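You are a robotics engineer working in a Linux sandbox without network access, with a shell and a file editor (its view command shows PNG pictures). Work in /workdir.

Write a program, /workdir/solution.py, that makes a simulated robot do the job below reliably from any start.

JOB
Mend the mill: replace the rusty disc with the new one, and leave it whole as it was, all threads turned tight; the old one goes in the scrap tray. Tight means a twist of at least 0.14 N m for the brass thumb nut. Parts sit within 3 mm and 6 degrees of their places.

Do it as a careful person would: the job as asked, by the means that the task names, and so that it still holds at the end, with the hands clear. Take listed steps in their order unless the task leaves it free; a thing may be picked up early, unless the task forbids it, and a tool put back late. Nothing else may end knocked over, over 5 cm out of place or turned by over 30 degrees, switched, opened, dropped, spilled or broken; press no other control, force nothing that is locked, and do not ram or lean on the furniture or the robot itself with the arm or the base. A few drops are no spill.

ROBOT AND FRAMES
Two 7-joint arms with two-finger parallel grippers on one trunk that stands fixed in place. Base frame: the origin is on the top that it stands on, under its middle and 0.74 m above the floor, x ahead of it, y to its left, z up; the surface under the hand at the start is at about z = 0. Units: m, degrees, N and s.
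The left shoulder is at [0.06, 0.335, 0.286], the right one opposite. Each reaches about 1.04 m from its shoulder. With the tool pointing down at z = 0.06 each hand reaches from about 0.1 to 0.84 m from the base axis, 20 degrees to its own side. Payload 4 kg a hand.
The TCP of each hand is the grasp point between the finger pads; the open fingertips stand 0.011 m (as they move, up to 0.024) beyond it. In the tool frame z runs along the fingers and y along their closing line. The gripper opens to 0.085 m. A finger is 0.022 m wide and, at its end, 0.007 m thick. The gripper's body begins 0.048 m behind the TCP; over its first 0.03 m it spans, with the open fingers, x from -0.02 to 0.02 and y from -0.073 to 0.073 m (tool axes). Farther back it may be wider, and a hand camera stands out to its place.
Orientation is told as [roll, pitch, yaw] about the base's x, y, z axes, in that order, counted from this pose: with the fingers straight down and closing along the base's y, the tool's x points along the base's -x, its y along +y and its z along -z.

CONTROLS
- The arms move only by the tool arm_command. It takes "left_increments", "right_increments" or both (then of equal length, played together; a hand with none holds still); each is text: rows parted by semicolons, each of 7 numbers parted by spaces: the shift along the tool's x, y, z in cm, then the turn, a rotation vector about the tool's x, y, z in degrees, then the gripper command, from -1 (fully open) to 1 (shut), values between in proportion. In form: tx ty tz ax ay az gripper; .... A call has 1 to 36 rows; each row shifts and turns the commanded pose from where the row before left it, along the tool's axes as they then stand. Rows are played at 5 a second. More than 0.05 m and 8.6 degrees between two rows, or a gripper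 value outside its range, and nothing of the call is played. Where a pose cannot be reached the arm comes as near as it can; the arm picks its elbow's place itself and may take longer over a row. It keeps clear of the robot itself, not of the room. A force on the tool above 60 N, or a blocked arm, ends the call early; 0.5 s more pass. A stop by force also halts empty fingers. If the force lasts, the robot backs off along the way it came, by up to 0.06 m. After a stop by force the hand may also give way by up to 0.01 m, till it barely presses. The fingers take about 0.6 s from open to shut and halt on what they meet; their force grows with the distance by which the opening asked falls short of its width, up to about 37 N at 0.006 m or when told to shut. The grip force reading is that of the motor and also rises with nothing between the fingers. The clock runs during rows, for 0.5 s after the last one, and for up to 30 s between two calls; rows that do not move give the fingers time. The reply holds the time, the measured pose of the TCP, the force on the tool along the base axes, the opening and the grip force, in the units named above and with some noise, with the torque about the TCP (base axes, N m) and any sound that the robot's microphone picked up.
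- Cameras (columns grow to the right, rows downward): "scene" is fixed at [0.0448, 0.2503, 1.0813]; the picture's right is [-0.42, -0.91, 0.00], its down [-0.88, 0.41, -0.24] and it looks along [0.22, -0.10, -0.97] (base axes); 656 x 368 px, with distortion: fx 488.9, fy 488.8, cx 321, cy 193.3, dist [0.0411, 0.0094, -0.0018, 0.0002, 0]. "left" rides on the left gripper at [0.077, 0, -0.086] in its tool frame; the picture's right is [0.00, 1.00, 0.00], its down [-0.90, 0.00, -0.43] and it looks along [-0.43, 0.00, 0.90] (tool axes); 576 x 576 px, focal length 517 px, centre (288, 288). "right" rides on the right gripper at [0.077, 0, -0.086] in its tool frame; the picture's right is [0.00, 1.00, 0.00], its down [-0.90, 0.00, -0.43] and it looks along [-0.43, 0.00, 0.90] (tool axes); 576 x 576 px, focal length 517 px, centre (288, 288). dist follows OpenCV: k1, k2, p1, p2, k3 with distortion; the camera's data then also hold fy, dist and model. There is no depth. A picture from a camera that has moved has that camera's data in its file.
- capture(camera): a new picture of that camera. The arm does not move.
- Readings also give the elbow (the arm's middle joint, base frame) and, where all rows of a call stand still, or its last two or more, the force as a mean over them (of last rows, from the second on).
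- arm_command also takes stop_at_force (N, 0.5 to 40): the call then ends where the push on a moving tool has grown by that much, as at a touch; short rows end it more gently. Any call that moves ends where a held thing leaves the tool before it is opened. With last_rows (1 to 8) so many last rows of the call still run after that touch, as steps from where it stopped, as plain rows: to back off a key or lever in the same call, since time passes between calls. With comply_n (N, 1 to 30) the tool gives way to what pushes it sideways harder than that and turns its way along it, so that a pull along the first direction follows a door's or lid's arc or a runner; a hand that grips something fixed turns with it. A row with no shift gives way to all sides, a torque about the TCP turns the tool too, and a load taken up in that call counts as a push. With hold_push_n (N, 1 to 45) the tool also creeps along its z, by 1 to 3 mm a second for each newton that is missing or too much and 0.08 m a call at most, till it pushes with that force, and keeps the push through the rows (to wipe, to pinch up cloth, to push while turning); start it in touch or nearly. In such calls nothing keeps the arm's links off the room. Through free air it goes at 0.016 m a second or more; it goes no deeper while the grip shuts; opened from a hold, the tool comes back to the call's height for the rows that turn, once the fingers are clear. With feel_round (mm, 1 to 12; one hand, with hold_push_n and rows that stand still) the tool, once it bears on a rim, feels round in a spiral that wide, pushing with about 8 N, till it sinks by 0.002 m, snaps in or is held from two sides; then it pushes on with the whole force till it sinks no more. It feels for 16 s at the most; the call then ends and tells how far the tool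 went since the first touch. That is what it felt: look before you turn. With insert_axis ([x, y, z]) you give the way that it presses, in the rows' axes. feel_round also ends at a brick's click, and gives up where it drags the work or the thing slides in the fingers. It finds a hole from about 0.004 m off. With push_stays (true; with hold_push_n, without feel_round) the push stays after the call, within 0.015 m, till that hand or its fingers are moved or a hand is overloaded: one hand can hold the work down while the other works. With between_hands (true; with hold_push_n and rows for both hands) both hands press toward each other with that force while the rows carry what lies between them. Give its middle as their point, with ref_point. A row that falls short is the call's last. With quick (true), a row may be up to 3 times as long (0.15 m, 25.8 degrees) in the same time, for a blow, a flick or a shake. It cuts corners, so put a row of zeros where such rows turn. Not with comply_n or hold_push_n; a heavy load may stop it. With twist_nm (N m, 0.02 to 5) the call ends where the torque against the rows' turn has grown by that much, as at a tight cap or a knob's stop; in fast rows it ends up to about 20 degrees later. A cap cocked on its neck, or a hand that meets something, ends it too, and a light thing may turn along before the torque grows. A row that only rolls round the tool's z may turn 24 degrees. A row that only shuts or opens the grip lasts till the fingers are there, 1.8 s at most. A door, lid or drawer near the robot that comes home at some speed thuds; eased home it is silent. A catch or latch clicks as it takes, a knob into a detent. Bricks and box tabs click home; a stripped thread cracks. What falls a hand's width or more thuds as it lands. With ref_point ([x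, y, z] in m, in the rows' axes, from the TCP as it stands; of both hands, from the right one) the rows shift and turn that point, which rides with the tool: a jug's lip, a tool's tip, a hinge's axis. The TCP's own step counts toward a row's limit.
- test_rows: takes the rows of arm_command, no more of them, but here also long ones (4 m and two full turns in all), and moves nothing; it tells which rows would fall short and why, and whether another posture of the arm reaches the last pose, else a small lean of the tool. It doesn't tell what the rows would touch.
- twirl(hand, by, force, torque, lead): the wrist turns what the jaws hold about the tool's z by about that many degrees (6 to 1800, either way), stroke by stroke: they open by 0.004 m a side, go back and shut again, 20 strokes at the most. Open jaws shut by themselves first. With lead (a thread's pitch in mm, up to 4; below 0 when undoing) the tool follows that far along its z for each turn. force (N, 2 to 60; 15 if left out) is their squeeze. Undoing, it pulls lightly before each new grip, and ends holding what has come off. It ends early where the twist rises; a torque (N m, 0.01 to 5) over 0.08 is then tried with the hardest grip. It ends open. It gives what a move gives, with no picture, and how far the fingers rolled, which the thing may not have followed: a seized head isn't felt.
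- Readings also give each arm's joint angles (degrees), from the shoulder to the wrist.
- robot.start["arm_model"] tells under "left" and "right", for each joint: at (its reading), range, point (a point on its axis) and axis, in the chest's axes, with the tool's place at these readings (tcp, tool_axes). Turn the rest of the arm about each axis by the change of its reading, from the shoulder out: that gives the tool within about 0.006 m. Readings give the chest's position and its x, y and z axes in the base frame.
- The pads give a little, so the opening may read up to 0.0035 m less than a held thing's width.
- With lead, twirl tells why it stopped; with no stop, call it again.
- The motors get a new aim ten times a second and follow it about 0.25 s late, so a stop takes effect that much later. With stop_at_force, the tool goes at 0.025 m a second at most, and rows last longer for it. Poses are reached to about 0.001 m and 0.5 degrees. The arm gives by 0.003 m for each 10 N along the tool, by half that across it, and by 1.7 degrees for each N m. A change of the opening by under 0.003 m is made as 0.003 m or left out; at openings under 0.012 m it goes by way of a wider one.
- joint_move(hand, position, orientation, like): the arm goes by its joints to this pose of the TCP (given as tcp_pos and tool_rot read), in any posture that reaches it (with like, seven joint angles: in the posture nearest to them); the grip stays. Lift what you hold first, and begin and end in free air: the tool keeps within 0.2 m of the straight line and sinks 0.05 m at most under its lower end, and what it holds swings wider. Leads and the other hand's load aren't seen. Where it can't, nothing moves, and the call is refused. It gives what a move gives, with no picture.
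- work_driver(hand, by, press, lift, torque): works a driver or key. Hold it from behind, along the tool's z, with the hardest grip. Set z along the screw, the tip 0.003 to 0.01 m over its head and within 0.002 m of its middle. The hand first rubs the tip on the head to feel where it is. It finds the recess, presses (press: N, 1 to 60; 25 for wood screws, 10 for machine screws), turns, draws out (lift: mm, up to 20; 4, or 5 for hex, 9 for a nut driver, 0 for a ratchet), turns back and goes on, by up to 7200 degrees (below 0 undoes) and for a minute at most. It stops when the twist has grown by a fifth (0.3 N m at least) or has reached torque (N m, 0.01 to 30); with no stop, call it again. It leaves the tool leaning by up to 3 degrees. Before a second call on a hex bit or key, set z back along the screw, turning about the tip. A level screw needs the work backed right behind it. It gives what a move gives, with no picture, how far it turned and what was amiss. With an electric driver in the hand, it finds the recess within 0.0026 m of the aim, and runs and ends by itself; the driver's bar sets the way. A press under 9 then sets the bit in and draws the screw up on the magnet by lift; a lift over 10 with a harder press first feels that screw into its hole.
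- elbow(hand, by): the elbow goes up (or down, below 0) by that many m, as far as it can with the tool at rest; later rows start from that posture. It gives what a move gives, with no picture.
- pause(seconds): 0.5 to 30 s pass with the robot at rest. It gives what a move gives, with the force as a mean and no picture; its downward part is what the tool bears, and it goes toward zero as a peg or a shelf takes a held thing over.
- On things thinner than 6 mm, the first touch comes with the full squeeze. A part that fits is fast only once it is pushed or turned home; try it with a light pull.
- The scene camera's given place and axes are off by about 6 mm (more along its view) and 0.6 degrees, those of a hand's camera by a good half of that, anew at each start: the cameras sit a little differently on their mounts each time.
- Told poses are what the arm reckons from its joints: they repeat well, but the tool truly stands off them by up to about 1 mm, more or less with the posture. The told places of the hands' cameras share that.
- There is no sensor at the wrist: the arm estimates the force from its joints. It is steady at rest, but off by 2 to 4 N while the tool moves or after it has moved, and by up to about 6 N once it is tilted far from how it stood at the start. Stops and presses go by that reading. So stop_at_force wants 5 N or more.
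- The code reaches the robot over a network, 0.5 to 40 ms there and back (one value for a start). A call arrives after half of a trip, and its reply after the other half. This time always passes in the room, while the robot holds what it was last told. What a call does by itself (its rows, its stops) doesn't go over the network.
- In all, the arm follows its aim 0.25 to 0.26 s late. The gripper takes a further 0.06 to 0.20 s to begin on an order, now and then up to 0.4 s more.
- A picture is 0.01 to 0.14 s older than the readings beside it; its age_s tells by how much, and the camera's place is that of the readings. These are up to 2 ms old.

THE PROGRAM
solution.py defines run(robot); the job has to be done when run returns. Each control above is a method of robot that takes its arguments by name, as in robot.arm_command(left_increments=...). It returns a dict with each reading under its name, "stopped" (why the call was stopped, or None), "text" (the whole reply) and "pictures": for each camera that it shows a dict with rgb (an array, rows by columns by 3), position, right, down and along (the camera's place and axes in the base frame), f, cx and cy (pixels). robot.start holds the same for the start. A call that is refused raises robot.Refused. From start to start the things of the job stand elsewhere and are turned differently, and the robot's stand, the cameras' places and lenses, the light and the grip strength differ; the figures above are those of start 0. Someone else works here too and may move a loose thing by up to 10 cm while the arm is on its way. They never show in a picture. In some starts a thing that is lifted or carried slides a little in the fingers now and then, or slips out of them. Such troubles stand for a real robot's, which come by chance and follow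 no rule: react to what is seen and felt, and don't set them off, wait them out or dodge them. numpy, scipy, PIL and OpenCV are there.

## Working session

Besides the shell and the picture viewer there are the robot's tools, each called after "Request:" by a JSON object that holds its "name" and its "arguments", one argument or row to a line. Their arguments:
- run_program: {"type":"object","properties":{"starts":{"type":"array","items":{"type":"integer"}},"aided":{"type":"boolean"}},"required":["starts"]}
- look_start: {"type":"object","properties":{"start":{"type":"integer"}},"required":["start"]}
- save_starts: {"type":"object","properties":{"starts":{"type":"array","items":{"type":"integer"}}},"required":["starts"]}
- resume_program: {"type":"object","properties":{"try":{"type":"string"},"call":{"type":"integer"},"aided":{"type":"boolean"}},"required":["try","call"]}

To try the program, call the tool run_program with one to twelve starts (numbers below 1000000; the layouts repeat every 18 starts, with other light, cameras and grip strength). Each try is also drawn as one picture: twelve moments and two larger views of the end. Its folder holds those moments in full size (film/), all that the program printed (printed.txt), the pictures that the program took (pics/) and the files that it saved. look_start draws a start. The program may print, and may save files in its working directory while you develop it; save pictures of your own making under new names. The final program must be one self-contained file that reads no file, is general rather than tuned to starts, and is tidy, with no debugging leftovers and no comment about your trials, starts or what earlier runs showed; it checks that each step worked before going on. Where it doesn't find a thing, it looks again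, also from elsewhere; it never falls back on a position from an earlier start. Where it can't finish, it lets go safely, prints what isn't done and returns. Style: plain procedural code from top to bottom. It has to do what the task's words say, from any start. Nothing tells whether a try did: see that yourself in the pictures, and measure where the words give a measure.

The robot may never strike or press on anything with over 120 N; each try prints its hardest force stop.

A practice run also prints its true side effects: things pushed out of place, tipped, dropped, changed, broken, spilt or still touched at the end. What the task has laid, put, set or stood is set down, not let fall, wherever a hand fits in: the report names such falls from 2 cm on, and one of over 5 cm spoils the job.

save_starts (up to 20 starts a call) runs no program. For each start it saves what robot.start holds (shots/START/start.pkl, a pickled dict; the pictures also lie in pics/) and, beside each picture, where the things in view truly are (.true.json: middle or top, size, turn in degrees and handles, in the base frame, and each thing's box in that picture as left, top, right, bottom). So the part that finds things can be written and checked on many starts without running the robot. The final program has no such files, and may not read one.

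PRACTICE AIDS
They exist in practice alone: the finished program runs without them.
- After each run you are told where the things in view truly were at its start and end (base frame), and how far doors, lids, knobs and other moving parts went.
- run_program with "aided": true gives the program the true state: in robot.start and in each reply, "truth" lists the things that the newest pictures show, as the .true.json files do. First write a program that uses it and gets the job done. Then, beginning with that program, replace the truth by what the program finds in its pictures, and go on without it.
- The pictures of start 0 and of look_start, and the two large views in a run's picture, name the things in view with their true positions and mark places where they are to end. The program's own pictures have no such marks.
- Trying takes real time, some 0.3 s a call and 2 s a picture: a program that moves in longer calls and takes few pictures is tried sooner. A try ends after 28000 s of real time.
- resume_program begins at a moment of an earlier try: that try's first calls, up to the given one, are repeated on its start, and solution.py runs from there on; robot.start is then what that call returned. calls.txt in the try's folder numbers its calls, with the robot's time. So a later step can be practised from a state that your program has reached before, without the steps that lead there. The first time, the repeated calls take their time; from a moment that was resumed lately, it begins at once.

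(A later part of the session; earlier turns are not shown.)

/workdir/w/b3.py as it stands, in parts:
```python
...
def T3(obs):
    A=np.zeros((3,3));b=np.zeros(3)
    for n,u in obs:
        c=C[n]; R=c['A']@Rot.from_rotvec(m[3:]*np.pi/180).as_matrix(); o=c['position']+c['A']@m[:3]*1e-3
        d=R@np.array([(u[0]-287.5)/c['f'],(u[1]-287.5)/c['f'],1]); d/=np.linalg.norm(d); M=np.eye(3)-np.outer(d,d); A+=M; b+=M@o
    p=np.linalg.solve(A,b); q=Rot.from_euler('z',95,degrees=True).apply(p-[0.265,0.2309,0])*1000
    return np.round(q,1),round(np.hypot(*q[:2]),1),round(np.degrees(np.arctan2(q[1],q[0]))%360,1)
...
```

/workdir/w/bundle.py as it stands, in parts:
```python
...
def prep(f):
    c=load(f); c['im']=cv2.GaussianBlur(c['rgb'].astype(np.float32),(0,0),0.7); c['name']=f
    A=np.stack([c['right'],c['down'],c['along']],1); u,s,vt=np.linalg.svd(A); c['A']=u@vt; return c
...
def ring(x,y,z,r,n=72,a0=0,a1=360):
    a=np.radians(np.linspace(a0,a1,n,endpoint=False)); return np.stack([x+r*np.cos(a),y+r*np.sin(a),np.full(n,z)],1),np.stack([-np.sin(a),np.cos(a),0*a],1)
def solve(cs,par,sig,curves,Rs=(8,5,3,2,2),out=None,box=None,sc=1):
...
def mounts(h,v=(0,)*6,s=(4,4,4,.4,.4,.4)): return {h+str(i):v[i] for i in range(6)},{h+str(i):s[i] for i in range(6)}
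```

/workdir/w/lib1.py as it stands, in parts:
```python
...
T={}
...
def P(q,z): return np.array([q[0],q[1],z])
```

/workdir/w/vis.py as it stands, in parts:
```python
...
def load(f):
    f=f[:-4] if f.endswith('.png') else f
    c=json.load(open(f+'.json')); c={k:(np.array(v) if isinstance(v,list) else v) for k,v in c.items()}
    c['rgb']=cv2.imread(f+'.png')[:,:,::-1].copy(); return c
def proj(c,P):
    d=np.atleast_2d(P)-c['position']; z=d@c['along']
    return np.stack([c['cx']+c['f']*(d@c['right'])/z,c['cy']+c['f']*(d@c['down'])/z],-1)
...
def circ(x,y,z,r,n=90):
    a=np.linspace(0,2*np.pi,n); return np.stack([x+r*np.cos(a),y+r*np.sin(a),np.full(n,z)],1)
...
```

View /workdir/w/a.png

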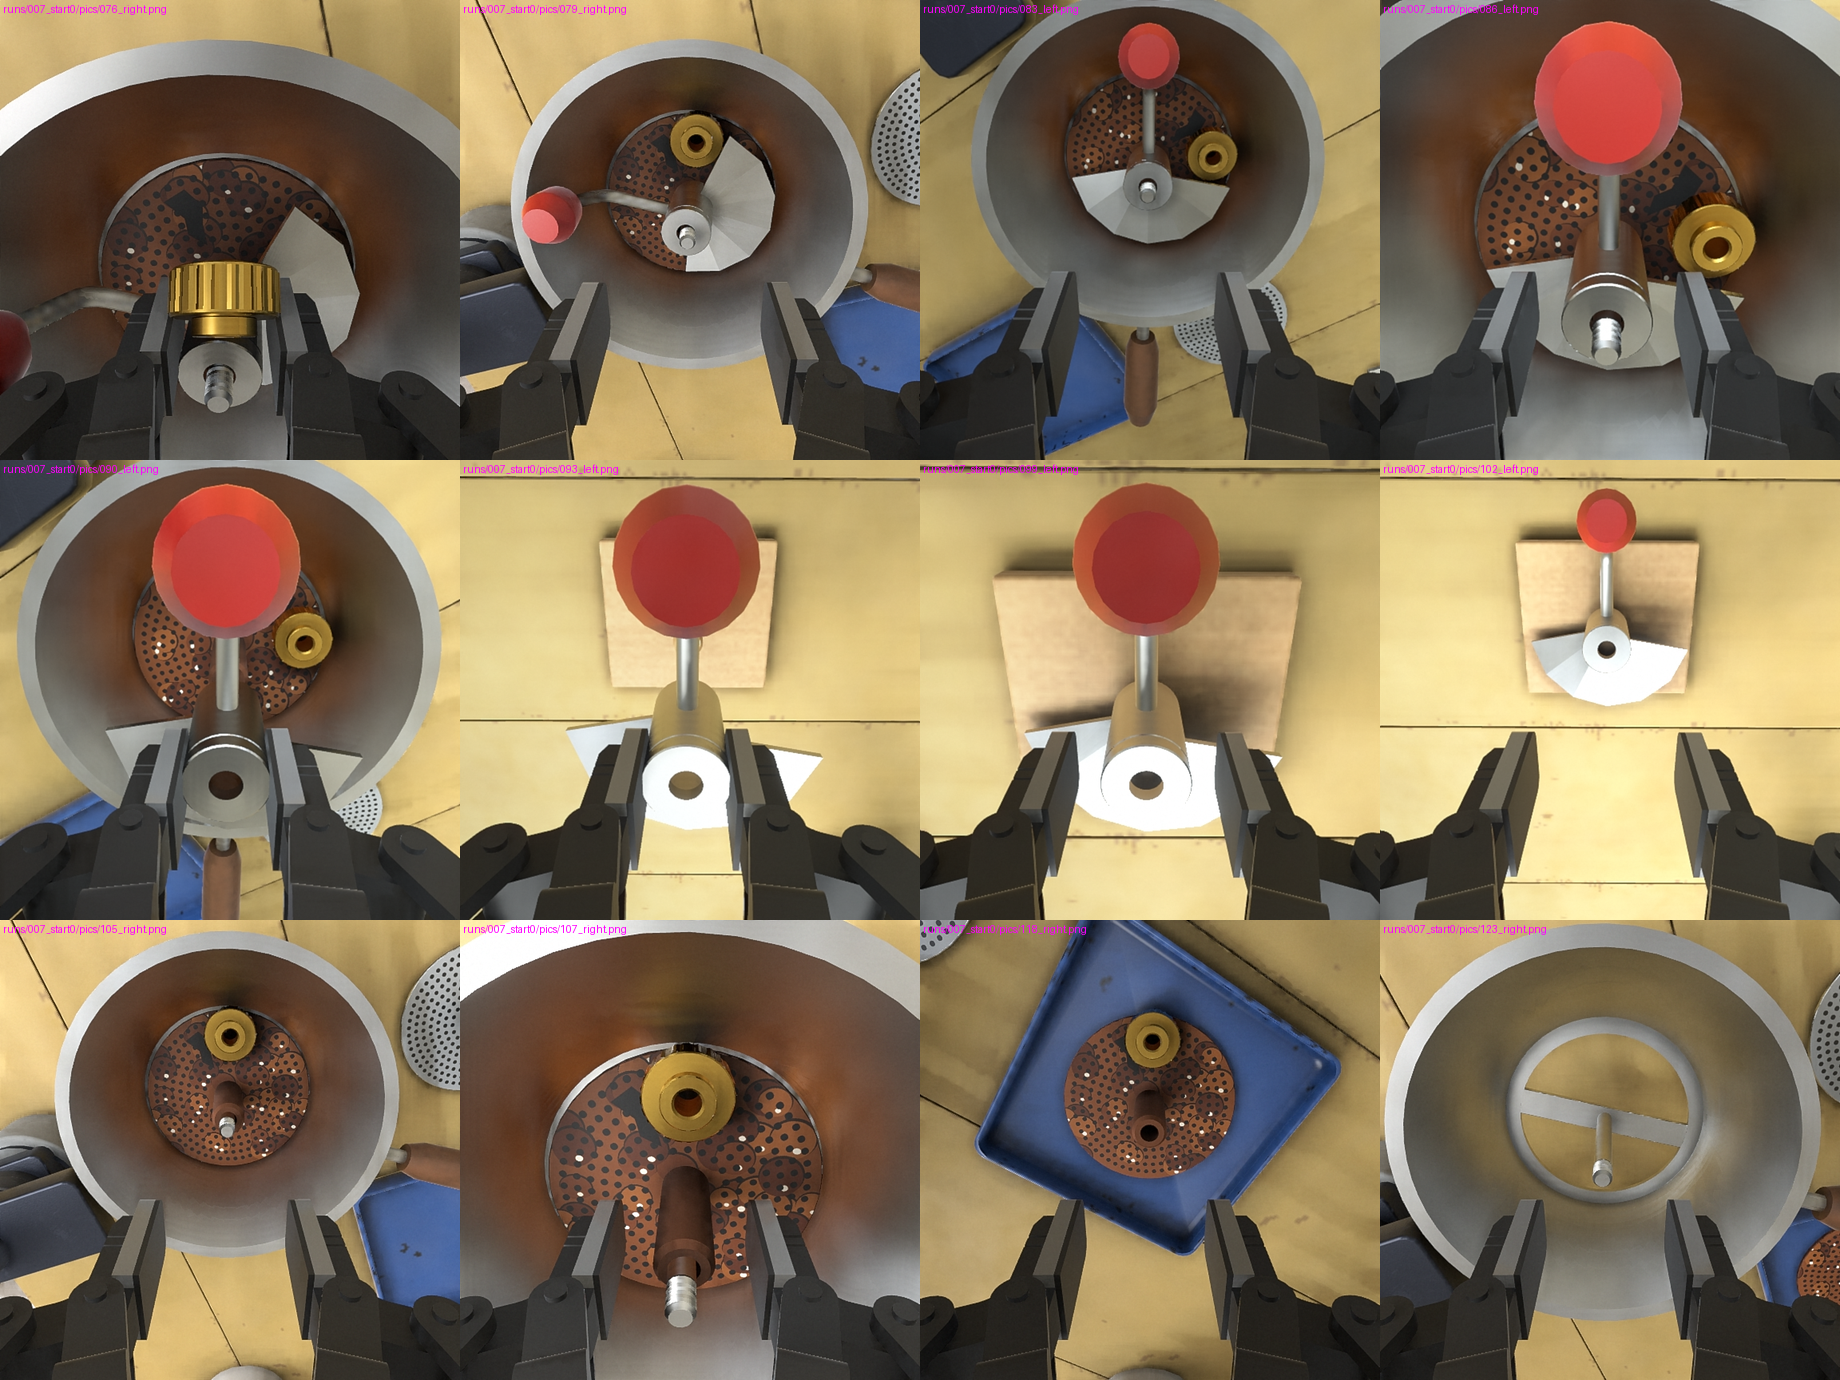

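```bash
cd /workdir; cat >> w/b3.py <<'E'
print('blade a',T3([('008',(296,203)),('010',(299,165)),('017',(190,247)),('013',(208,206))]))
print('blade g',T3([('008',(307,358)),('017',(383,251)),('020',(294,159)),('013',(370,270))]))
print('blade d',T3([('008',(368,279)),('017',(297,168))]))
E
python3 w/b3.py | tail -3
cat > w/b4.py <<'E'
from bundle import *
cs=[prep(f'runs/003_start0/pics/{n}_left') for n in ('008','010','013','017','020')]+[prep(f'runs/009_start0/pics/{n}_left') for n in ('090','093','098','102','112','170','175')]
par,sig=mounts('L',(1.29,1.99,-3.36,-0.09,-0.07,-0.23),(.05,.05,.05,.01,.01,.01)); sig['pose']=0.2
par.update(rb=48.5,a0=95,a1=265,z0=-41,z1=-53,rt=12.8,rh=4.8); sig.update(rb=2,a0=5,a1=5,z0=4,z1=4,rt=1,rh=1)
grp=[0,0,0,0,0,1,1,2,3,4,5,6]
init={0:(265,231,107,-95,0,2),1:(265,231,107,-95,0,2),2:(265,231,177,-95,0,3),3:(320,495,187,-180,0,3),4:(320,495,68,-180,0,2),5:(320,495,68,-180,0,2),6:(265,231,189,-95,0,3)}
for g,v in init.items():
    for k,a,s in zip('xyzwuv',v,(3,3,3,5,3,3)): par[k+'_%d'%g]=a; sig[k+'_%d'%g]=s
sig['z_0']=0.1
def line(a,b,n):
    t=np.linspace(0.12,0.88,n)[:,None]; return a+(b-a)*t,np.tile((b-a)/np.linalg.norm(b-a),(n,1))
def cv(p,j):
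    g=grp[j]; v=[p[k+'_%d'%g] for k in 'xyzwuv']; R=Rot.from_euler('xyz',[v[4],v[5],v[3]],degrees=True).as_matrix()
    a=np.radians(np.linspace(p['a0'],p['a1'],7)); K=np.stack([p['rb']*np.cos(a),p['rb']*np.sin(a),np.linspace(p['z0'],p['z1'],7)],1)/1e3
    L=[line(K[i],K[i+1],8) for i in range(6)]; L=[tuple(map(np.concatenate,zip(*L)))]
    L+=[line(K[i]*[.4,.4,1],K[i],8) for i in (0,6)]
    if g: L+=[ring(0,0,0,p['rt']/1e3,30,-100,100),ring(0,0,0,p['rh']/1e3,18)]
    return [(P@R.T+np.array(v[:3])/1e3,T@R.T) for P,T in L]
solve(cs,par,sig,cv,Rs=(14,10,8,5,3,2,2),out='w/a.png',box=(80,100,500,500),sc=1)
E
python3 w/b4.py
```

```text
blade a (array([ -9.5, -48.3,  77.8]), np.float64(49.3), np.float64(258.9))
blade g (array([-9.1, 48.7, 58.7]), np.float64(49.6), np.float64(100.6))
blade d (array([-50.5,   0.4,  72.4]), np.float64(50.5), np.float64(179.5))
L0 1.29±0.05  L1 2.00±0.05  L2 -3.36±0.05  L3 -0.09±0.01  L4 -0.07±0.01  L5 -0.23±0.01  rb 49.46±0.05  a0 100.31±1.66  a1 260.45±1.66  z0 -47.91±0.12  z1 -29.61±0.09  rt 12.68±0.03  rh 4.88±0.02  x_0 265.03±0.13  y_0 230.37±0.15  z_0 106.93±0.09  w_0 -96.02±1.66  u_0 -0.24±0.14  v_0 1.82±0.17  x_1 264.08±0.15  y_1 230.04±0.18  z_1 106.95±0.22  w_1 -92.81±1.66  u_1 -0.06±0.09  v_1 2.45±0.15  x_2 264.71±0.21  y_2 229.32±0.23  z_2 177.27±0.24  w_2 -92.86±1.66  u_2 0.11±0.10  v_2 2.40±0.16  x_3 317.94±0.23  y_3 495.07±0.21  z_3 186.30±0.24  w_3 -181.38±1.66  u_3 0.75±0.10  v_3 2.26±0.17  x_4 317.61±0.26  y_4 494.94±0.21  z_4 66.88±0.39  w_4 -181.54±1.67  u_4 -0.04±0.17  v_4 3.69±0.20  x_5 317.29±0.23  y_5 495.41±0.21  z_5 66.69±0.23  w_5 -181.21±1.67  u_5 -0.39±0.13  v_5 3.57±0.16  x_6 265.36±0.21  y_6 230.55±0.23  z_6 187.89±0.23  w_6 -93.58±1.67  u_6 -0.13±0.13  v_6 3.58±0.16
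pose errs [[-0.18, 0.06, 0.01], [0.04, -0.03, -0.02], [0.24, -0.08, 0.3], [-0.05, -0.01, -0.06], [-0.05, 0.06, 0.03], [0.05, -0.07, -0.04], [-0.04, 0.08, 0.04], [0.0, 0.01, -0.0], [0.01, -0.0, 0.0], [0.01, 0.0, 0.0], [0.01, -0.0, 0.01], [-0.0, 0.0, 0.0]]
003_start0/pics/008_left +0.01/0.09/1.00 -0.06/0.06/1.00 -0.05/0.07/1.00
003_start0/pics/010_left +0.02/0.08/0.96 +9.00/9.00/0.00 -0.12/0.12/1.00
003_start0/pics/013_left -0.03/0.05/1.00 -0.09/0.10/1.00 +0.18/0.18/1.00
003_start0/pics/017_left +0.01/0.05/0.98 +0.07/0.17/1.00 -0.06/0.06/1.00
003_start0/pics/020_left +0.01/0.10/0.98 +0.12/0.12/1.00 +0.28/0.28/0.25
009_start0/pics/090_left +0.00/0.09/1.00 +0.10/0.14/1.00 -0.02/0.06/1.00 +0.06/0.23/0.90 +0.19/0.62/0.50
009_start0/pics/093_left +0.01/0.06/0.98 +0.05/0.09/1.00 -0.08/0.08/1.00 -0.05/0.18/0.90 +0.12/0.37/0.67
009_start0/pics/098_left +0.02/0.09/0.96 +0.06/0.10/1.00 -0.05/0.05/1.00 -0.33/0.44/0.70 +0.08/0.08/1.00
009_start0/pics/102_left -0.00/0.12/0.83 -0.13/0.22/1.00 +0.13/0.14/0.88 +0.16/0.28/0.80 -0.15/0.20/1.00
009_start0/pics/112_left -0.02/0.23/1.00 +0.08/0.08/1.00 -0.02/0.05/1.00 +0.06/0.09/1.00 -0.34/0.34/1.00
009_start0/pics/170_left -0.04/0.10/0.92 -0.05/0.12/1.00 +0.02/0.03/1.00 +0.09/0.27/0.80 -0.10/0.13/1.00
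009_start0/pics/175_left +0.05/0.09/1.00 +0.04/0.09/1.00 -0.03/0.07/1.00 -0.12/0.25/0.77 +0.11/0.11/1.00
```

View /workdir/w/a.png

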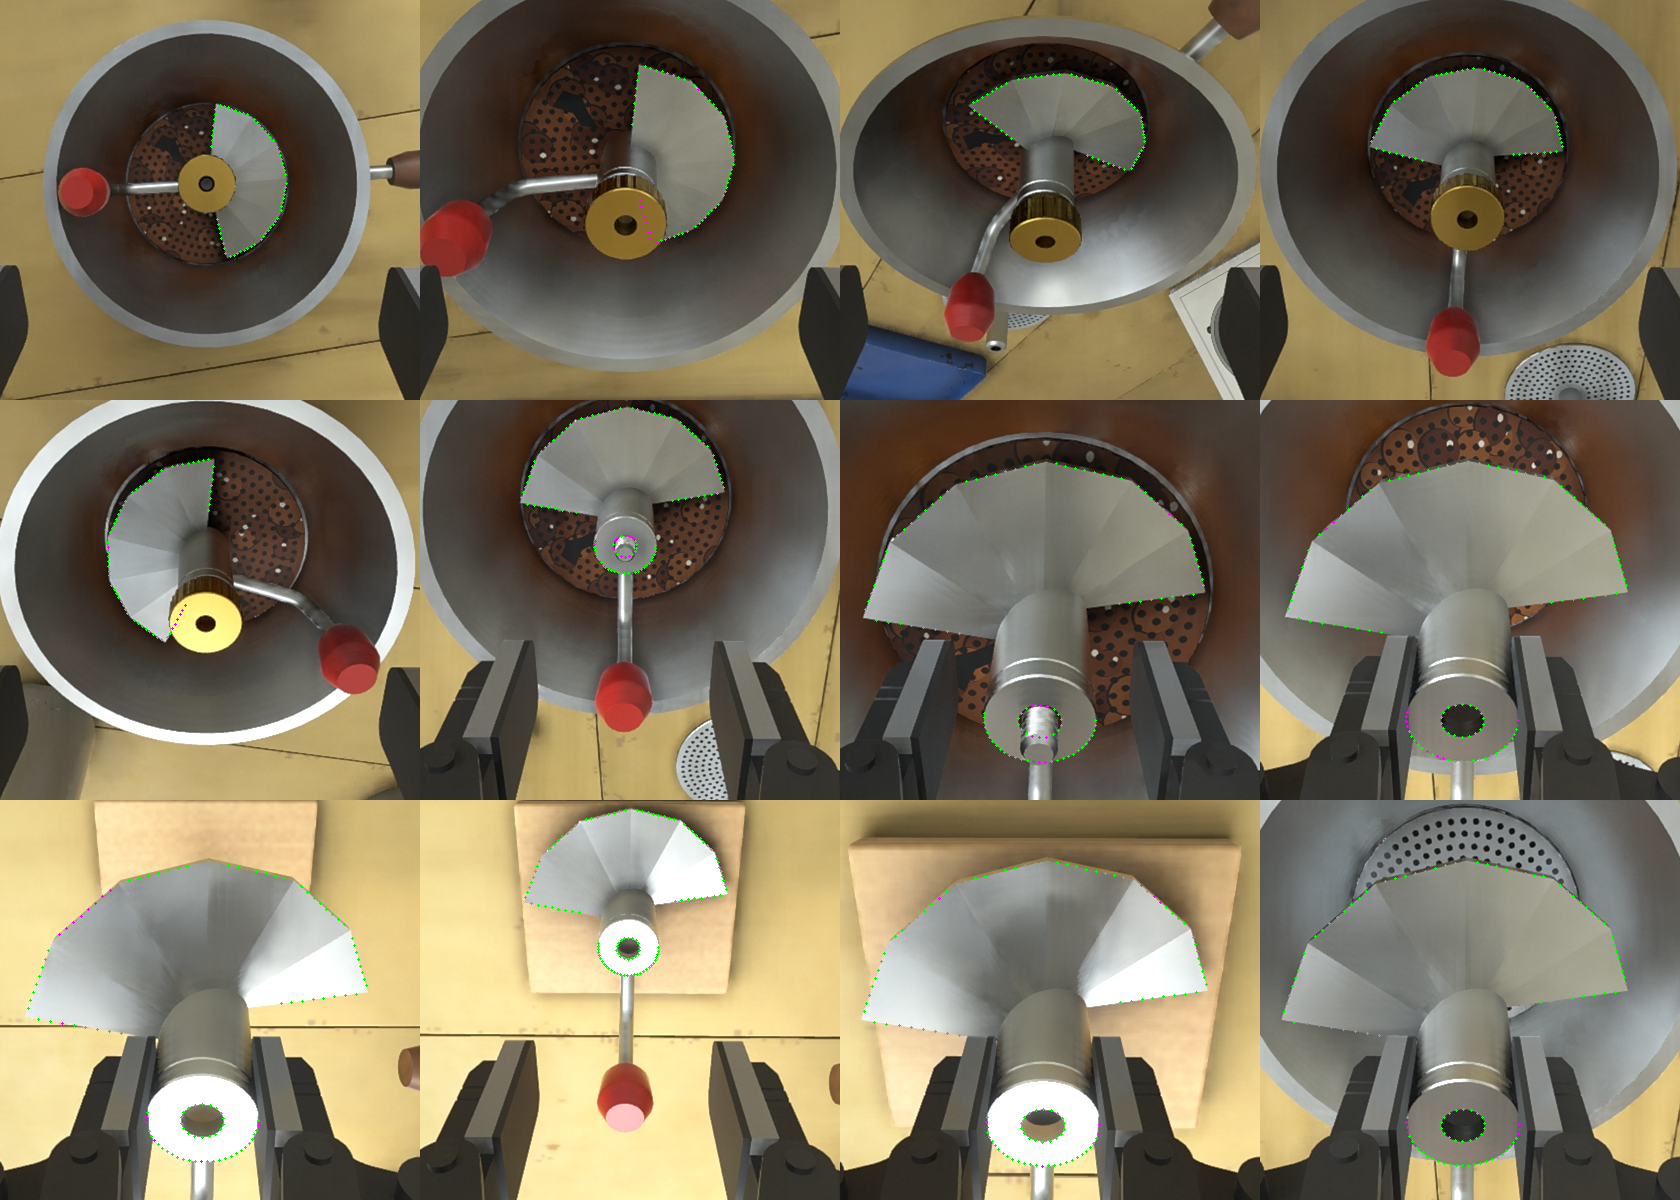

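```bash
cd /workdir; cat > w/b5.py <<'E'
from bundle import *
def line(a,b,n):
    a=np.array(a,float);b=np.array(b,float)
    t=np.linspace(0.12,0.88,n)[:,None]; return a+(b-a)*t,np.tile((b-a)/np.linalg.norm(b-a),(n,1))
cat=lambda L:tuple(map(np.concatenate,zip(*L)))
print('rest')
cs=[prep(f'runs/003_start0/pics/{n}_left') for n in ('026','028','031')]
par,sig=mounts('L',(1.29,1.99,-3.36,-0.09,-0.07,-0.23),(.05,.05,.05,.01,.01,.01))
par.update(x=320,y=495,w=-90,a=55,b=50,zb=12,rp=7.5,zp=60)
def cv(p,j):
    R=Rot.from_euler('z',p['w'],degrees=True).as_matrix(); K=np.array([[1,1,1],[-1,1,1],[-1,-1,1],[1,-1,1]])*[p['a'],p['b'],p['zb']]/1e3
    L=[line(K[i],K[(i+1)%4],12) for i in range(4)]+[ring(0,0,p['zp']/1e3,p['rp']/1e3,24)]
    return [(P@R.T+np.array([p['x'],p['y'],0])/1e3,T@R.T) for P,T in L]
solve(cs,par,sig,cv,Rs=(8,5,3,2,2),out='w/a.png',box=(120,100,450,380),sc=2)
print('disc+rim, right')
cs=[prep(f'runs/003_start0/pics/{n}_right') for n in ('033','035','038')]+[prep(f'runs/009_start0/pics/{n}_right') for n in ('142','145','162','135','138','118','076')]
par,sig=mounts('R',(1.4,-1,-6,.33,.08,.05))
par.update(x=348,y=4,rd=52.5,zd=2,rs=7.2,rh=4.6,zs=50,mx=265,my=231,ro=91.2,zo=105.2,ri=84,zi=104.2,zm=52,dx=265,dy=231,rt=3,zt=118,rl=46,zl=50); sig.update(rd=0.05,zs=0.2,zt=0.3,zm=3)
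def cv(p,j):
    f=lambda x,y,z,r,n,*a:ring(p[x]/1e3,p[y]/1e3,p[z]/1e3,p[r]/1e3,n,*a)
    if j<5: return [f('x','y','zd','rd',72),f('x','y','zs','rs',24),f('x','y','zs','rh',18)]
    L=[f('mx','my','zo','ro',90),f('mx','my','zi','ri',90),f('mx','my','zt','rt',12)]
    if j==5: L+=[f('dx','dy','zm','rd',72)]
    if j in (6,7): L+=[f('mx','my','zl','rl',48)]
    return L
solve(cs,par,sig,cv,Rs=(8,5,3,2,2),out='w/b.png')
E
python3 w/b5.py
```

```text
rest
L0 1.29±0.05  L1 1.99±0.05  L2 -3.36±0.05  L3 -0.09±0.01  L4 -0.07±0.01  L5 -0.23±0.01  x 320.06±0.22  y 495.19±0.21  w -90.14±0.06  a 55.10±0.10  b 50.05±0.09  zb 10.20±0.41  rp 6.99±0.04  zp 59.79±0.34
pose errs [[-0.12, -0.1, 0.06], [0.04, 0.07, 0.01], [0.08, 0.03, -0.07]]
003_start0/pics/026_left +0.01/0.04/1.00 -0.18/0.18/1.00 +0.41/0.41/1.00 -0.14/0.14/1.00 +0.11/0.16/0.92
003_start0/pics/028_left +0.01/0.08/1.00 +0.09/0.22/1.00 -0.03/0.14/1.00 -0.00/0.06/1.00 -0.12/0.21/0.92
003_start0/pics/031_left -0.14/0.14/1.00 +0.26/0.34/1.00 -0.16/0.20/1.00 +0.45/0.45/0.75 +0.01/0.13/0.88
disc+rim, right
R0 1.47±0.31  R1 -0.64±0.25  R2 -7.53±0.29  R3 0.48±0.03  R4 0.03±0.05  R5 0.32±0.10  x 346.82±0.23  y 4.27±0.25  rd 52.46±0.05  zd 2.73±0.19  rs 7.56±0.02  rh 4.66±0.02  zs 50.18±0.18  mx 264.08±0.29  my 232.46±0.31  ro 90.38±0.20  zo 107.65±0.33  ri 83.34±0.18  zi 106.64±0.33  zm 52.58±0.32  dx 264.22±0.29  dy 231.90±0.28  rt 3.74±0.04  zt 117.90±0.29  rl 45.60±0.11  zl 52.96±0.45
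pose errs [[0.46, -0.11, 0.36], [-0.11, 0.24, -0.01], [-0.21, 0.14, -0.33], [-0.0, -0.23, 0.29], [-0.15, -0.04, -0.72], [-0.14, -0.04, -0.07], [-0.04, -0.08, -0.23], [0.04, -0.02, 0.19], [0.07, 0.07, -0.01], [0.07, 0.06, 0.2]]
003_start0/pics/033_right -0.08/0.12/1.00 +0.02/0.14/1.00 -0.09/0.21/1.00
003_start0/pics/035_right -0.07/0.16/0.90 -0.04/0.12/0.88 -0.04/0.09/1.00
003_start0/pics/038_right +0.08/0.31/0.83 -0.16/0.22/0.96 -0.26/0.26/1.00
009_start0/pics/142_right -0.05/0.10/1.00 -0.01/0.21/0.88 +0.00/0.05/1.00
009_start0/pics/145_right +0.16/0.24/0.72 +0.05/0.13/0.88 +0.14/0.14/1.00
009_start0/pics/162_right +0.01/0.12/0.89 -0.00/0.09/0.88 +0.04/0.21/1.00 +0.01/0.09/0.99
009_start0/pics/135_right +0.02/0.10/0.94 -0.02/0.07/0.97 -0.01/0.37/0.83 +0.00/0.14/0.92
009_start0/pics/138_right -0.04/0.09/0.80 +0.02/0.13/0.87 +0.14/0.38/0.75 -0.00/0.11/0.98
009_start0/pics/118_right -0.00/0.09/0.89 -0.01/0.10/0.91 -0.05/0.18/0.83
009_start0/pics/076_right -0.01/0.11/0.83 -0.03/0.10/0.82 -0.06/0.41/0.83
```

View /workdir/w/a.png

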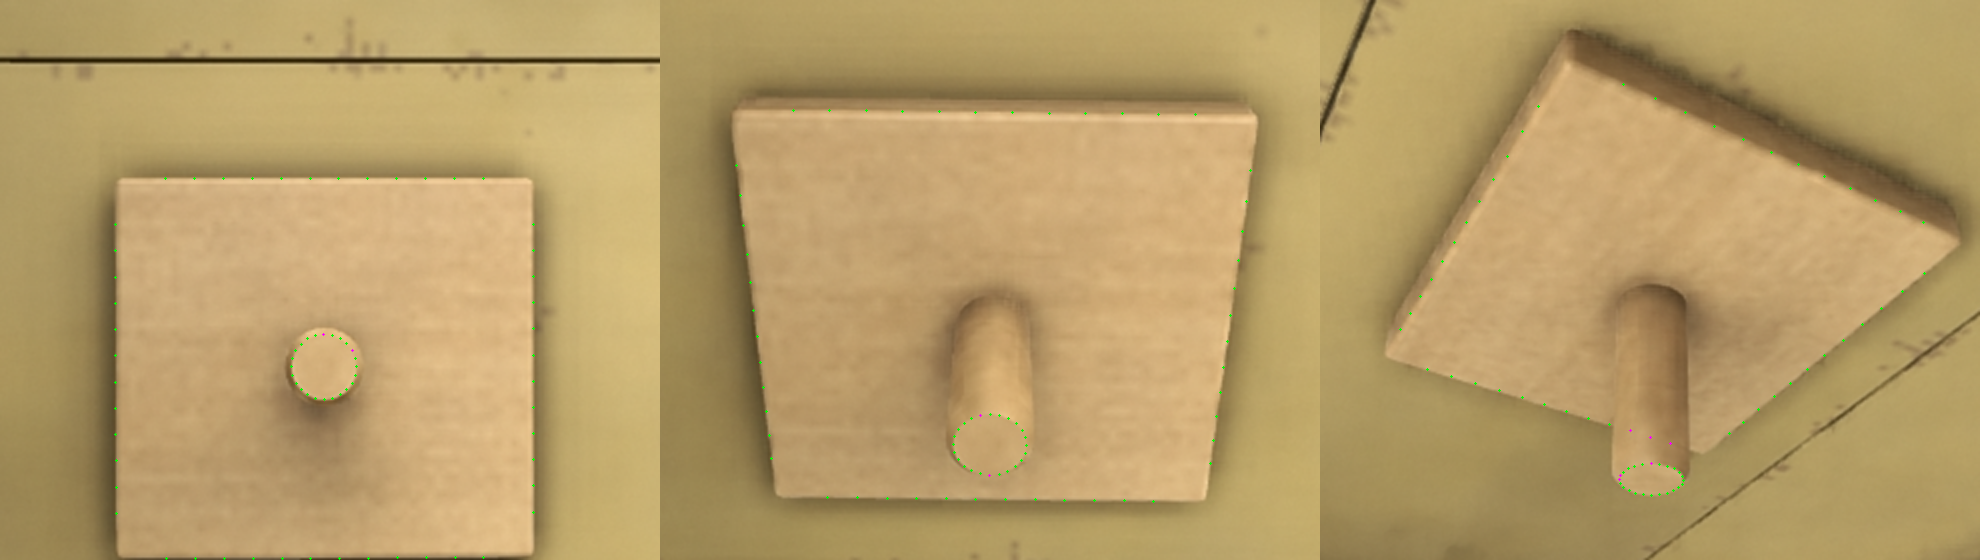

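View /workdir/w/b.png

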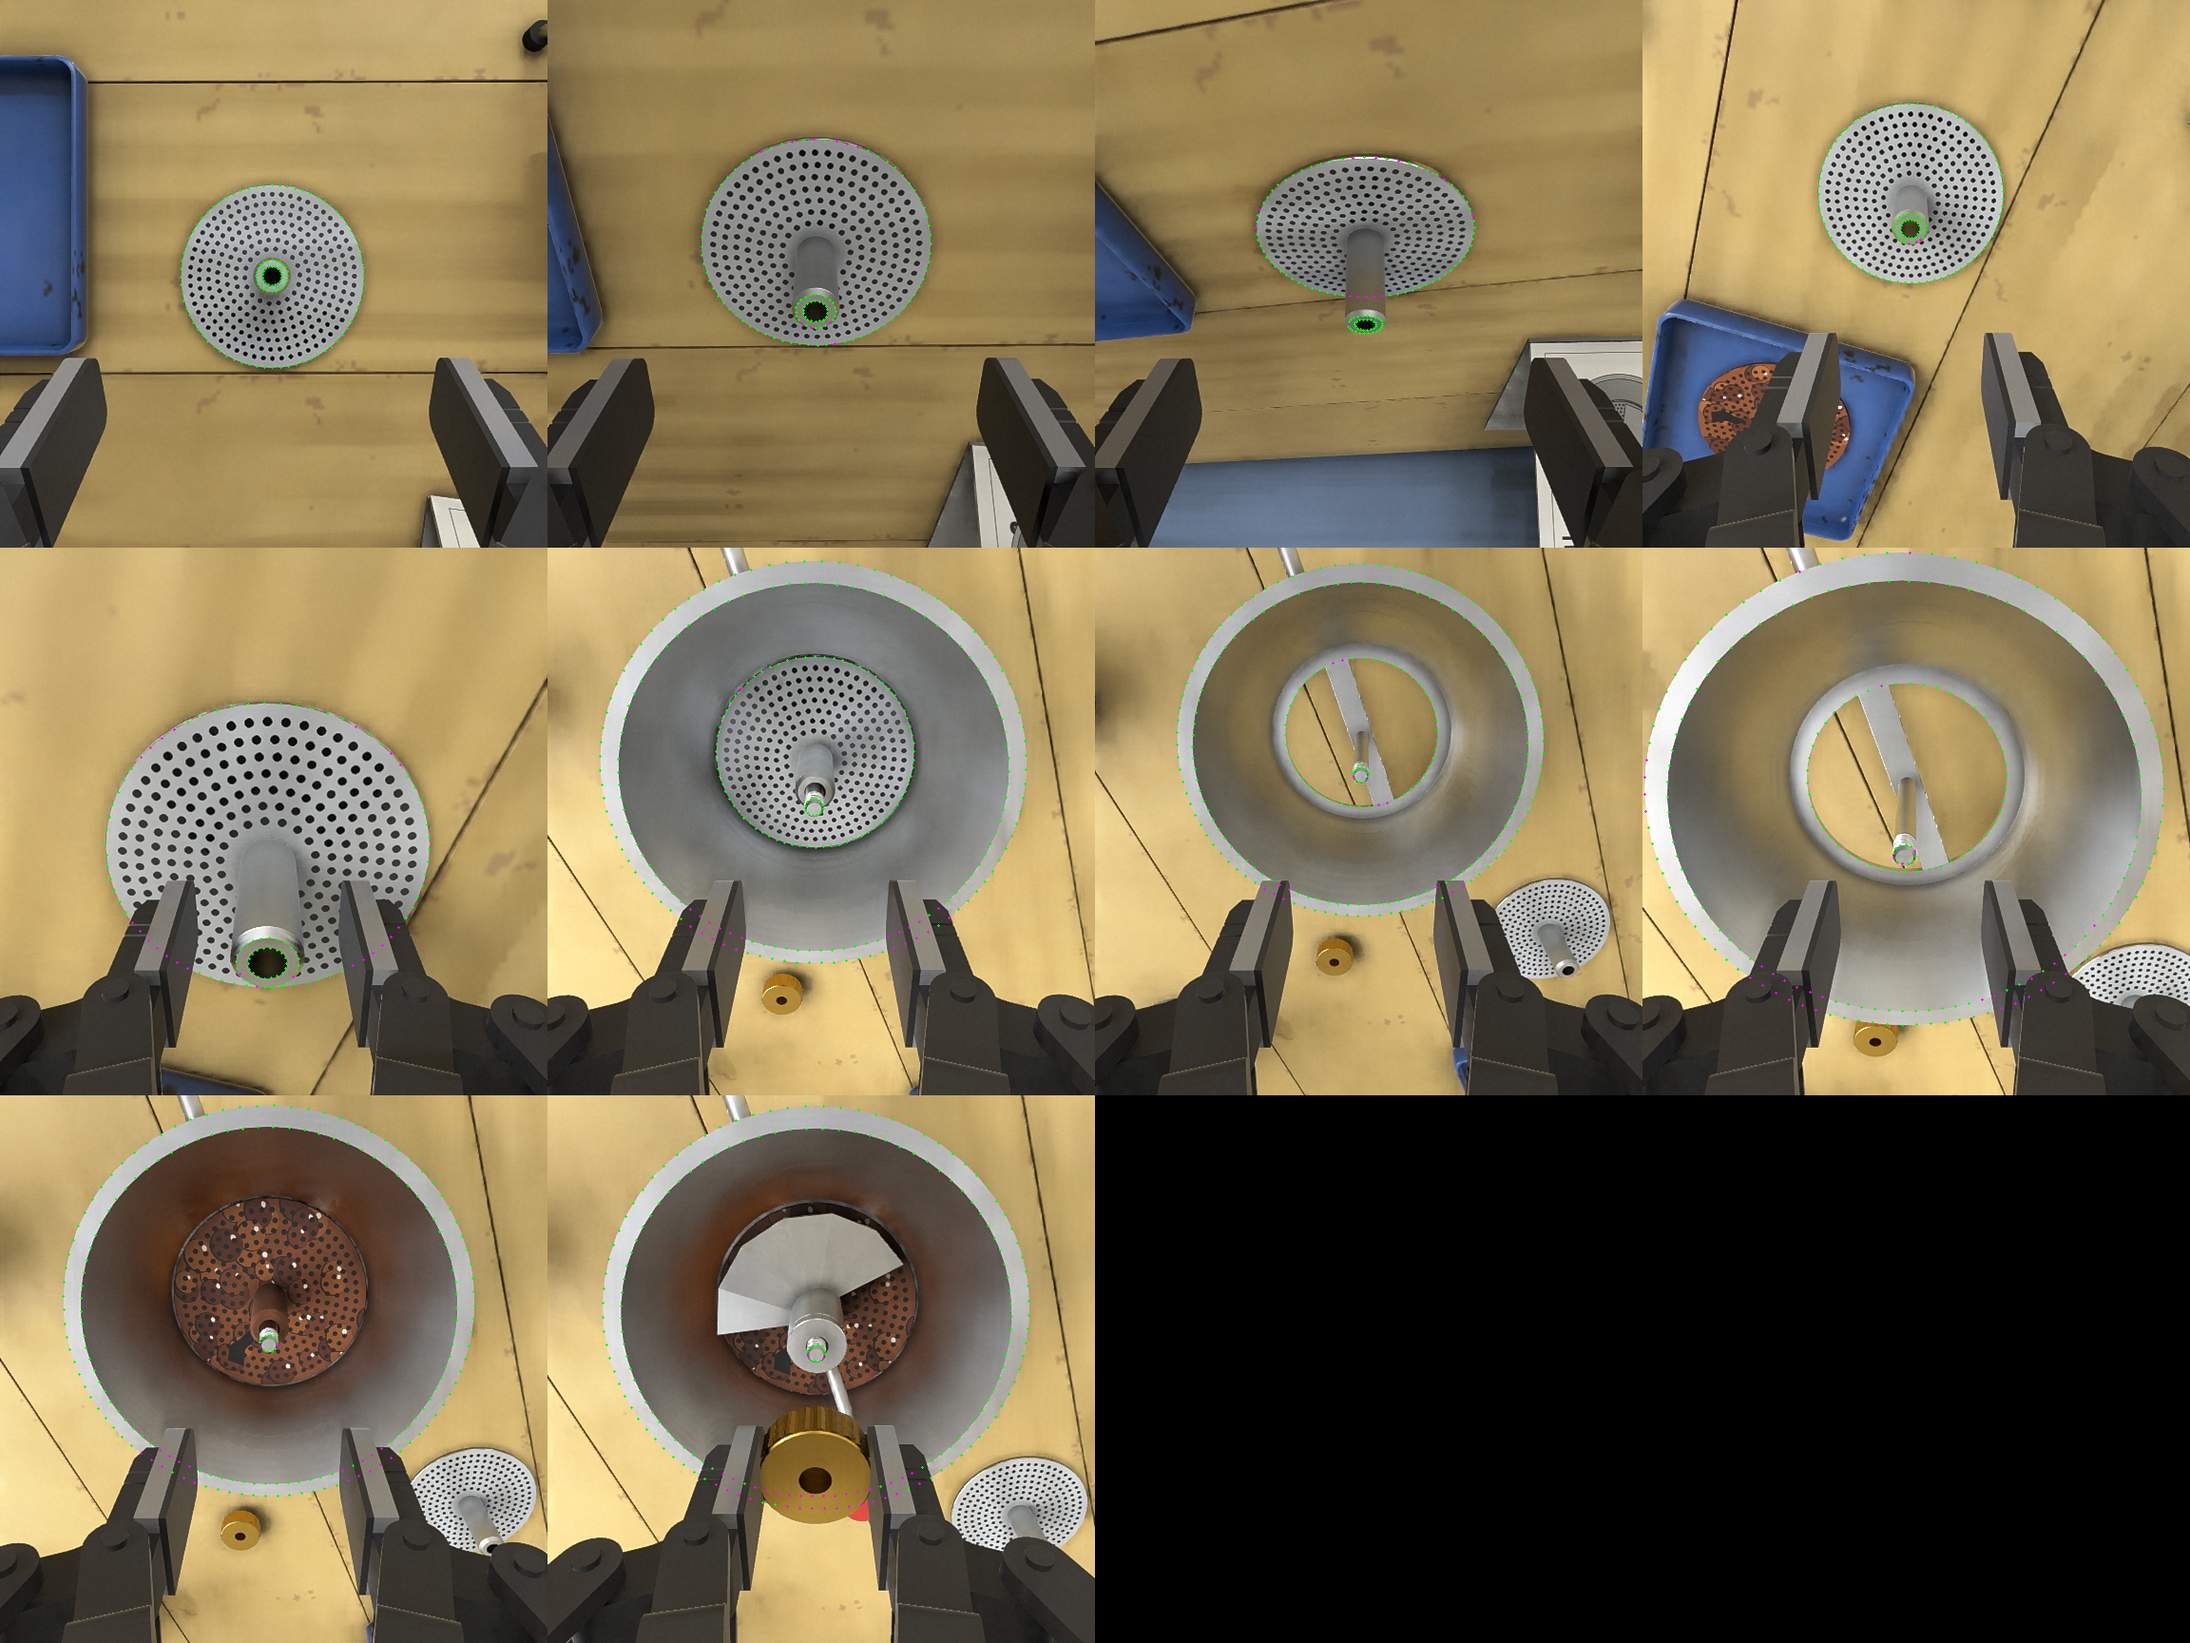

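```bash
cd /workdir; cat > w/col.py <<'E'
import sys; sys.path.insert(0,'w')
from vis import *
import glob
import matplotlib; matplotlib.use('Agg')
E
python3 -c "import matplotlib" ; cat > w/col.py <<'E'
import sys; sys.path.insert(0,'w')
from vis import *
import glob
def chroma(rgb):
    L=np.log(cv2.GaussianBlur(rgb.astype(np.float32),(0,0),1)+4); return L[...,0]-L[...,1],L[...,2]-L[...,1],L[...,1]
for s in range(18):
  T={}
  for c in ('scene','left','right'):
    for t in json.load(open(f'shots/{s}/pics/000_{c}.true.json'))['things']:
        if 'centre' in t: T[t['name']]=t
  for cam in ('scene','left','right'):
    c=load(f'shots/{s}/pics/000_{cam}'); a,b,g=chroma(c['rgb'])
    tab=(b<-0.3)&(b>-0.9)&(a>-0.05)&(a<0.3)
    a0,b0=np.median(a[tab]),np.median(b[tab]); out='%2d %-5s table %.2f a %.2f(%.3f) b %.2f(%.3f) G %3d |'%(s,cam,tab.mean(),a0,np.percentile(a[tab],90)-a0,b0,b0-np.percentile(b[tab],10),np.exp(np.median(g[tab])))
    n=T['rusty disc']['centre']; w=np.radians(T['mill crank']['yaw'])
    pts={'nut':([n[0],n[1],0.125],0.015),'knob':([n[0]+0.064*np.cos(w),n[1]+0.064*np.sin(w),0.13],0.012)}
    if 'crank rest' in T: pts['rest']=(T['crank rest']['centre'][:2]+[0.01],0.04)
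    if 'scrap tray' in T: pts['tray']=(T['scrap tray']['centre'],0.05)
    pts['disc']=(T['new disc']['centre'][:2]+[0.0],0.04)
    for k,(p,r) in pts.items():
        uv=proj(c,circ(*p,r*0.7,16)).round().astype(int)
        if uv.min()<0 or uv[:,0].max()>=a.shape[1] or uv[:,1].max()>=a.shape[0] or (np.array(p)-c['position'])@c['along']<0: continue
        out+=' %s %.2f %.2f %.1f'%(k,np.median(a[uv[:,1],uv[:,0]])-a0,np.median(b[uv[:,1],uv[:,0]])-b0,np.median(g[uv[:,1],uv[:,0]])-np.median(g[tab]))
    print(out)
E
python3 w/col.py
```

```text
 0 scene table 0.42 a 0.16(0.016) b -0.45(0.029) G 151 | nut 0.06 -0.20 -0.3 knob 0.87 0.31 -0.9 rest -0.13 0.40 0.2 tray -0.47 0.88 -0.6 disc -0.16 0.44 -0.2
 0 left  table 0.59 a 0.13(0.044) b -0.43(0.028) G 168 | rest 0.05 0.10 0.0
 0 right table 0.50 a 0.16(0.015) b -0.45(0.021) G 134 | tray -0.46 0.88 -0.4 disc -0.17 0.45 0.0
 1 scene table 0.20 a 0.10(0.018) b -0.43(0.025) G 158 | nut -0.02 0.05 -0.9 knob 0.32 0.37 -0.8 tray -0.13 0.40 0.1 disc -0.11 0.37 -0.5
 1 left  table 0.45 a 0.16(0.026) b -0.45(0.030) G 153 | nut 0.10 -0.38 -0.4 knob 1.00 0.29 -1.1
 1 right table 0.51 a 0.10(0.016) b -0.42(0.023) G 132 | disc -0.17 0.45 0.0
 2 scene table 0.42 a 0.19(0.020) b -0.48(0.028) G 154 | nut -0.04 0.16 -0.3 knob 0.55 0.26 -1.0 rest 0.05 0.09 0.0 tray -0.46 0.89 -0.6 disc -0.16 0.44 -0.2
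 2 left  table 0.63 a 0.14(0.046) b -0.46(0.027) G 160 | rest 0.06 0.10 0.1
 2 right table 0.47 a 0.15(0.016) b -0.47(0.023) G 135 | tray -0.46 0.88 -0.4 disc -0.17 0.45 0.0
 3 scene table 0.40 a 0.18(0.015) b -0.47(0.023) G 126 | nut 0.07 -0.22 -0.4 knob 0.77 0.32 -1.0 rest 0.04 0.10 0.0 tray -0.48 0.89 -0.5 disc -0.17 0.46 -0.1
 3 left  table 0.44 a 0.15(0.037) b -0.46(0.023) G 146 |
 3 right table 0.53 a 0.17(0.012) b -0.46(0.023) G 110 | knob 0.90 0.32 -1.0 tray -0.48 0.88 -0.4
 4 scene table 0.58 a 0.11(0.009) b -0.40(0.027) G 164 | nut 0.09 -0.12 -0.9 knob 0.36 0.30 -1.0 rest 0.05 0.10 0.0 disc -0.17 0.44 -0.1
 4 left  table 0.43 a 0.13(0.016) b -0.41(0.033) G 138 | nut 0.07 -0.35 -0.1 knob 0.80 0.29 -1.1 disc -0.16 0.44 -0.0
 4 right table 0.72 a 0.14(0.010) b -0.38(0.034) G 168 | nut 0.11 -0.36 -0.7 knob 0.76 0.28 -0.9 disc -0.16 0.42 -0.1
 5 scene table 0.30 a 0.10(0.013) b -0.43(0.030) G 154 | nut 0.07 -0.13 -0.6 knob 0.62 0.23 -1.0 rest 0.06 0.08 0.1 tray -0.46 0.87 -0.5 disc -0.16 0.42 -0.2
 5 left  table 0.42 a 0.14(0.045) b -0.45(0.029) G 140 | rest 0.05 0.11 0.1
 5 right table 0.47 a 0.19(0.013) b -0.47(0.020) G 141 | disc -0.17 0.45 -0.0
 6 scene table 0.35 a 0.13(0.017) b -0.41(0.026) G 121 | nut 0.06 -0.10 -0.3 knob 0.57 0.34 -0.9 rest -0.15 0.45 0.4 tray -0.49 0.89 -0.6 disc -0.17 0.44 -0.1
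 6 left  table 0.68 a 0.16(0.029) b -0.43(0.020) G 125 |
 6 right table 0.36 a 0.18(0.010) b -0.45(0.025) G 111 | tray -0.47 0.88 -0.3 disc -0.19 0.46 0.1
 7 scene table 0.46 a 0.14(0.017) b -0.42(0.027) G 130 | nut 0.00 0.03 -0.3 knob 0.62 0.30 -0.9 rest 0.06 0.08 0.1 tray -0.48 0.88 -0.5 disc -0.17 0.43 -0.2
 7 left  table 0.53 a 0.09(0.024) b -0.39(0.021) G 150 | rest 0.06 0.09 0.1
 7 right table 0.49 a 0.11(0.009) b -0.43(0.022) G 109 |
 8 scene table 0.48 a 0.16(0.020) b -0.48(0.026) G 134 | nut 0.08 -0.17 -0.4 knob 0.60 0.32 -0.9 rest 0.05 0.09 0.1 tray -0.47 0.87 -0.6 disc -0.16 0.44 -0.2
 8 left  table 0.47 a 0.17(0.045) b -0.49(0.030) G 143 | nut 0.07 -0.34 -0.2 rest 0.05 0.09 0.1
 8 right table 0.35 a 0.18(0.010) b -0.47(0.022) G 107 |
 9 scene table 0.37 a 0.09(0.015) b -0.38(0.030) G 151 | nut -0.02 0.15 -0.6 knob 0.41 0.29 -1.0 rest 0.05 0.09 0.1 tray -0.47 0.87 -0.5 disc -0.17 0.44 -0.2
 9 left  table 0.56 a 0.11(0.013) b -0.39(0.027) G 145 |
 9 right table 0.42 a 0.12(0.013) b -0.43(0.022) G 133 | knob 0.93 0.32 -0.8 tray -0.47 0.88 -0.4
10 scene table 0.40 a 0.15(0.014) b -0.43(0.024) G 113 | nut 0.07 -0.23 -0.4 knob 0.70 0.29 -1.0 rest 0.05 0.09 0.1 tray -0.49 0.91 -0.6 disc -0.17 0.45 -0.2
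10 left  table 0.59 a 0.14(0.025) b -0.40(0.021) G 151 | rest 0.05 0.09 0.1
10 right table 0.35 a 0.17(0.011) b -0.44(0.024) G 111 | disc -0.19 0.45 0.1
11 scene table 0.41 a 0.18(0.020) b -0.48(0.030) G 142 | nut 0.09 -0.22 -0.5 knob 0.83 0.29 -1.0 rest 0.05 0.09 0.1 tray -0.47 0.87 -0.5 disc -0.16 0.44 -0.2
11 left  table 0.62 a 0.17(0.037) b -0.46(0.027) G 161 | rest 0.05 0.09 0.1
11 right table 0.45 a 0.19(0.013) b -0.49(0.025) G 115 | tray -0.48 0.89 -0.3 disc -0.18 0.47 0.1
12 scene table 0.50 a 0.15(0.017) b -0.40(0.024) G 146 | nut 0.09 -0.15 -0.5 knob 0.47 0.34 -0.9 rest 0.05 0.09 0.0 tray -0.46 0.88 -0.6 disc -0.17 0.45 -0.1
12 left  table 0.44 a 0.14(0.018) b -0.38(0.023) G 149 | nut 0.08 -0.33 -0.3 rest 0.05 0.09 0.0
12 right table 0.47 a 0.15(0.011) b -0.40(0.023) G 123 | knob 0.79 0.37 -0.8 tray -0.48 0.88 -0.4
13 scene table 0.50 a 0.15(0.018) b -0.43(0.025) G 157 | nut 0.10 -0.31 -0.4 knob 0.77 0.34 -1.0 rest 0.05 0.08 0.1 tray -0.47 0.87 -0.5 disc -0.16 0.43 -0.2
13 left  table 0.55 a 0.19(0.013) b -0.47(0.023) G 149 |
13 right table 0.46 a 0.19(0.014) b -0.48(0.025) G 122 | disc -0.18 0.45 0.2
14 scene table 0.23 a 0.15(0.017) b -0.40(0.024) G 133 | nut 0.03 -0.03 -0.3 knob 0.68 0.26 -1.1 rest 0.05 0.08 0.1 tray -0.46 0.87 -0.6 disc -0.17 0.44 -0.2
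14 left  table 0.56 a 0.15(0.021) b -0.40(0.023) G 133 |
14 right table 0.57 a 0.17(0.011) b -0.41(0.023) G 127 | tray -0.47 0.88 -0.4
15 scene table 0.39 a 0.14(0.020) b -0.42(0.026) G 138 | nut -0.03 0.32 -0.3 knob 0.22 0.29 -1.1 rest 0.05 0.10 0.1 tray -0.46 0.88 -0.5 disc -0.16 0.44 -0.2
15 left  table 0.50 a 0.15(0.030) b -0.43(0.025) G 168 | nut 0.09 -0.35 -0.3 knob 0.90 0.30 -0.9 rest 0.05 0.09 0.1
15 right table 0.57 a 0.17(0.014) b -0.45(0.025) G 115 | tray -0.47 0.89 -0.4 disc -0.18 0.45 0.1
16 scene table 0.47 a 0.16(0.020) b -0.47(0.025) G 137 | nut 0.11 -0.37 -0.4 knob 0.82 0.30 -1.0 rest 0.06 0.09 0.0 disc -0.17 0.45 -0.1
16 left  table 0.45 a 0.14(0.048) b -0.43(0.024) G 147 | nut 0.09 -0.38 -0.4 knob 0.95 0.30 -1.0 rest 0.05 0.09 0.1
16 right table 0.39 a 0.20(0.012) b -0.49(0.026) G 120 | knob 0.89 0.31 -0.9
17 scene table 0.21 a 0.22(0.019) b -0.48(0.027) G 127 | nut 0.04 -0.07 -0.3 knob 0.66 0.31 -0.9 tray -0.43 0.86 -0.5 disc -0.17 0.45 -0.1
17 left  table 0.44 a 0.05(0.016) b -0.38(0.024) G 140 | nut 0.06 -0.31 -0.2 knob 0.84 0.32 -0.8
17 right table 0.57 a 0.18(0.012) b -0.46(0.023) G 119 | tray -0.48 0.88 -0.4Traceback (most recent call last):
  File "<string>", line 1, in <module>
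    import matplotlib
ModuleNotFoundError: No module named 'matplotlib'
```

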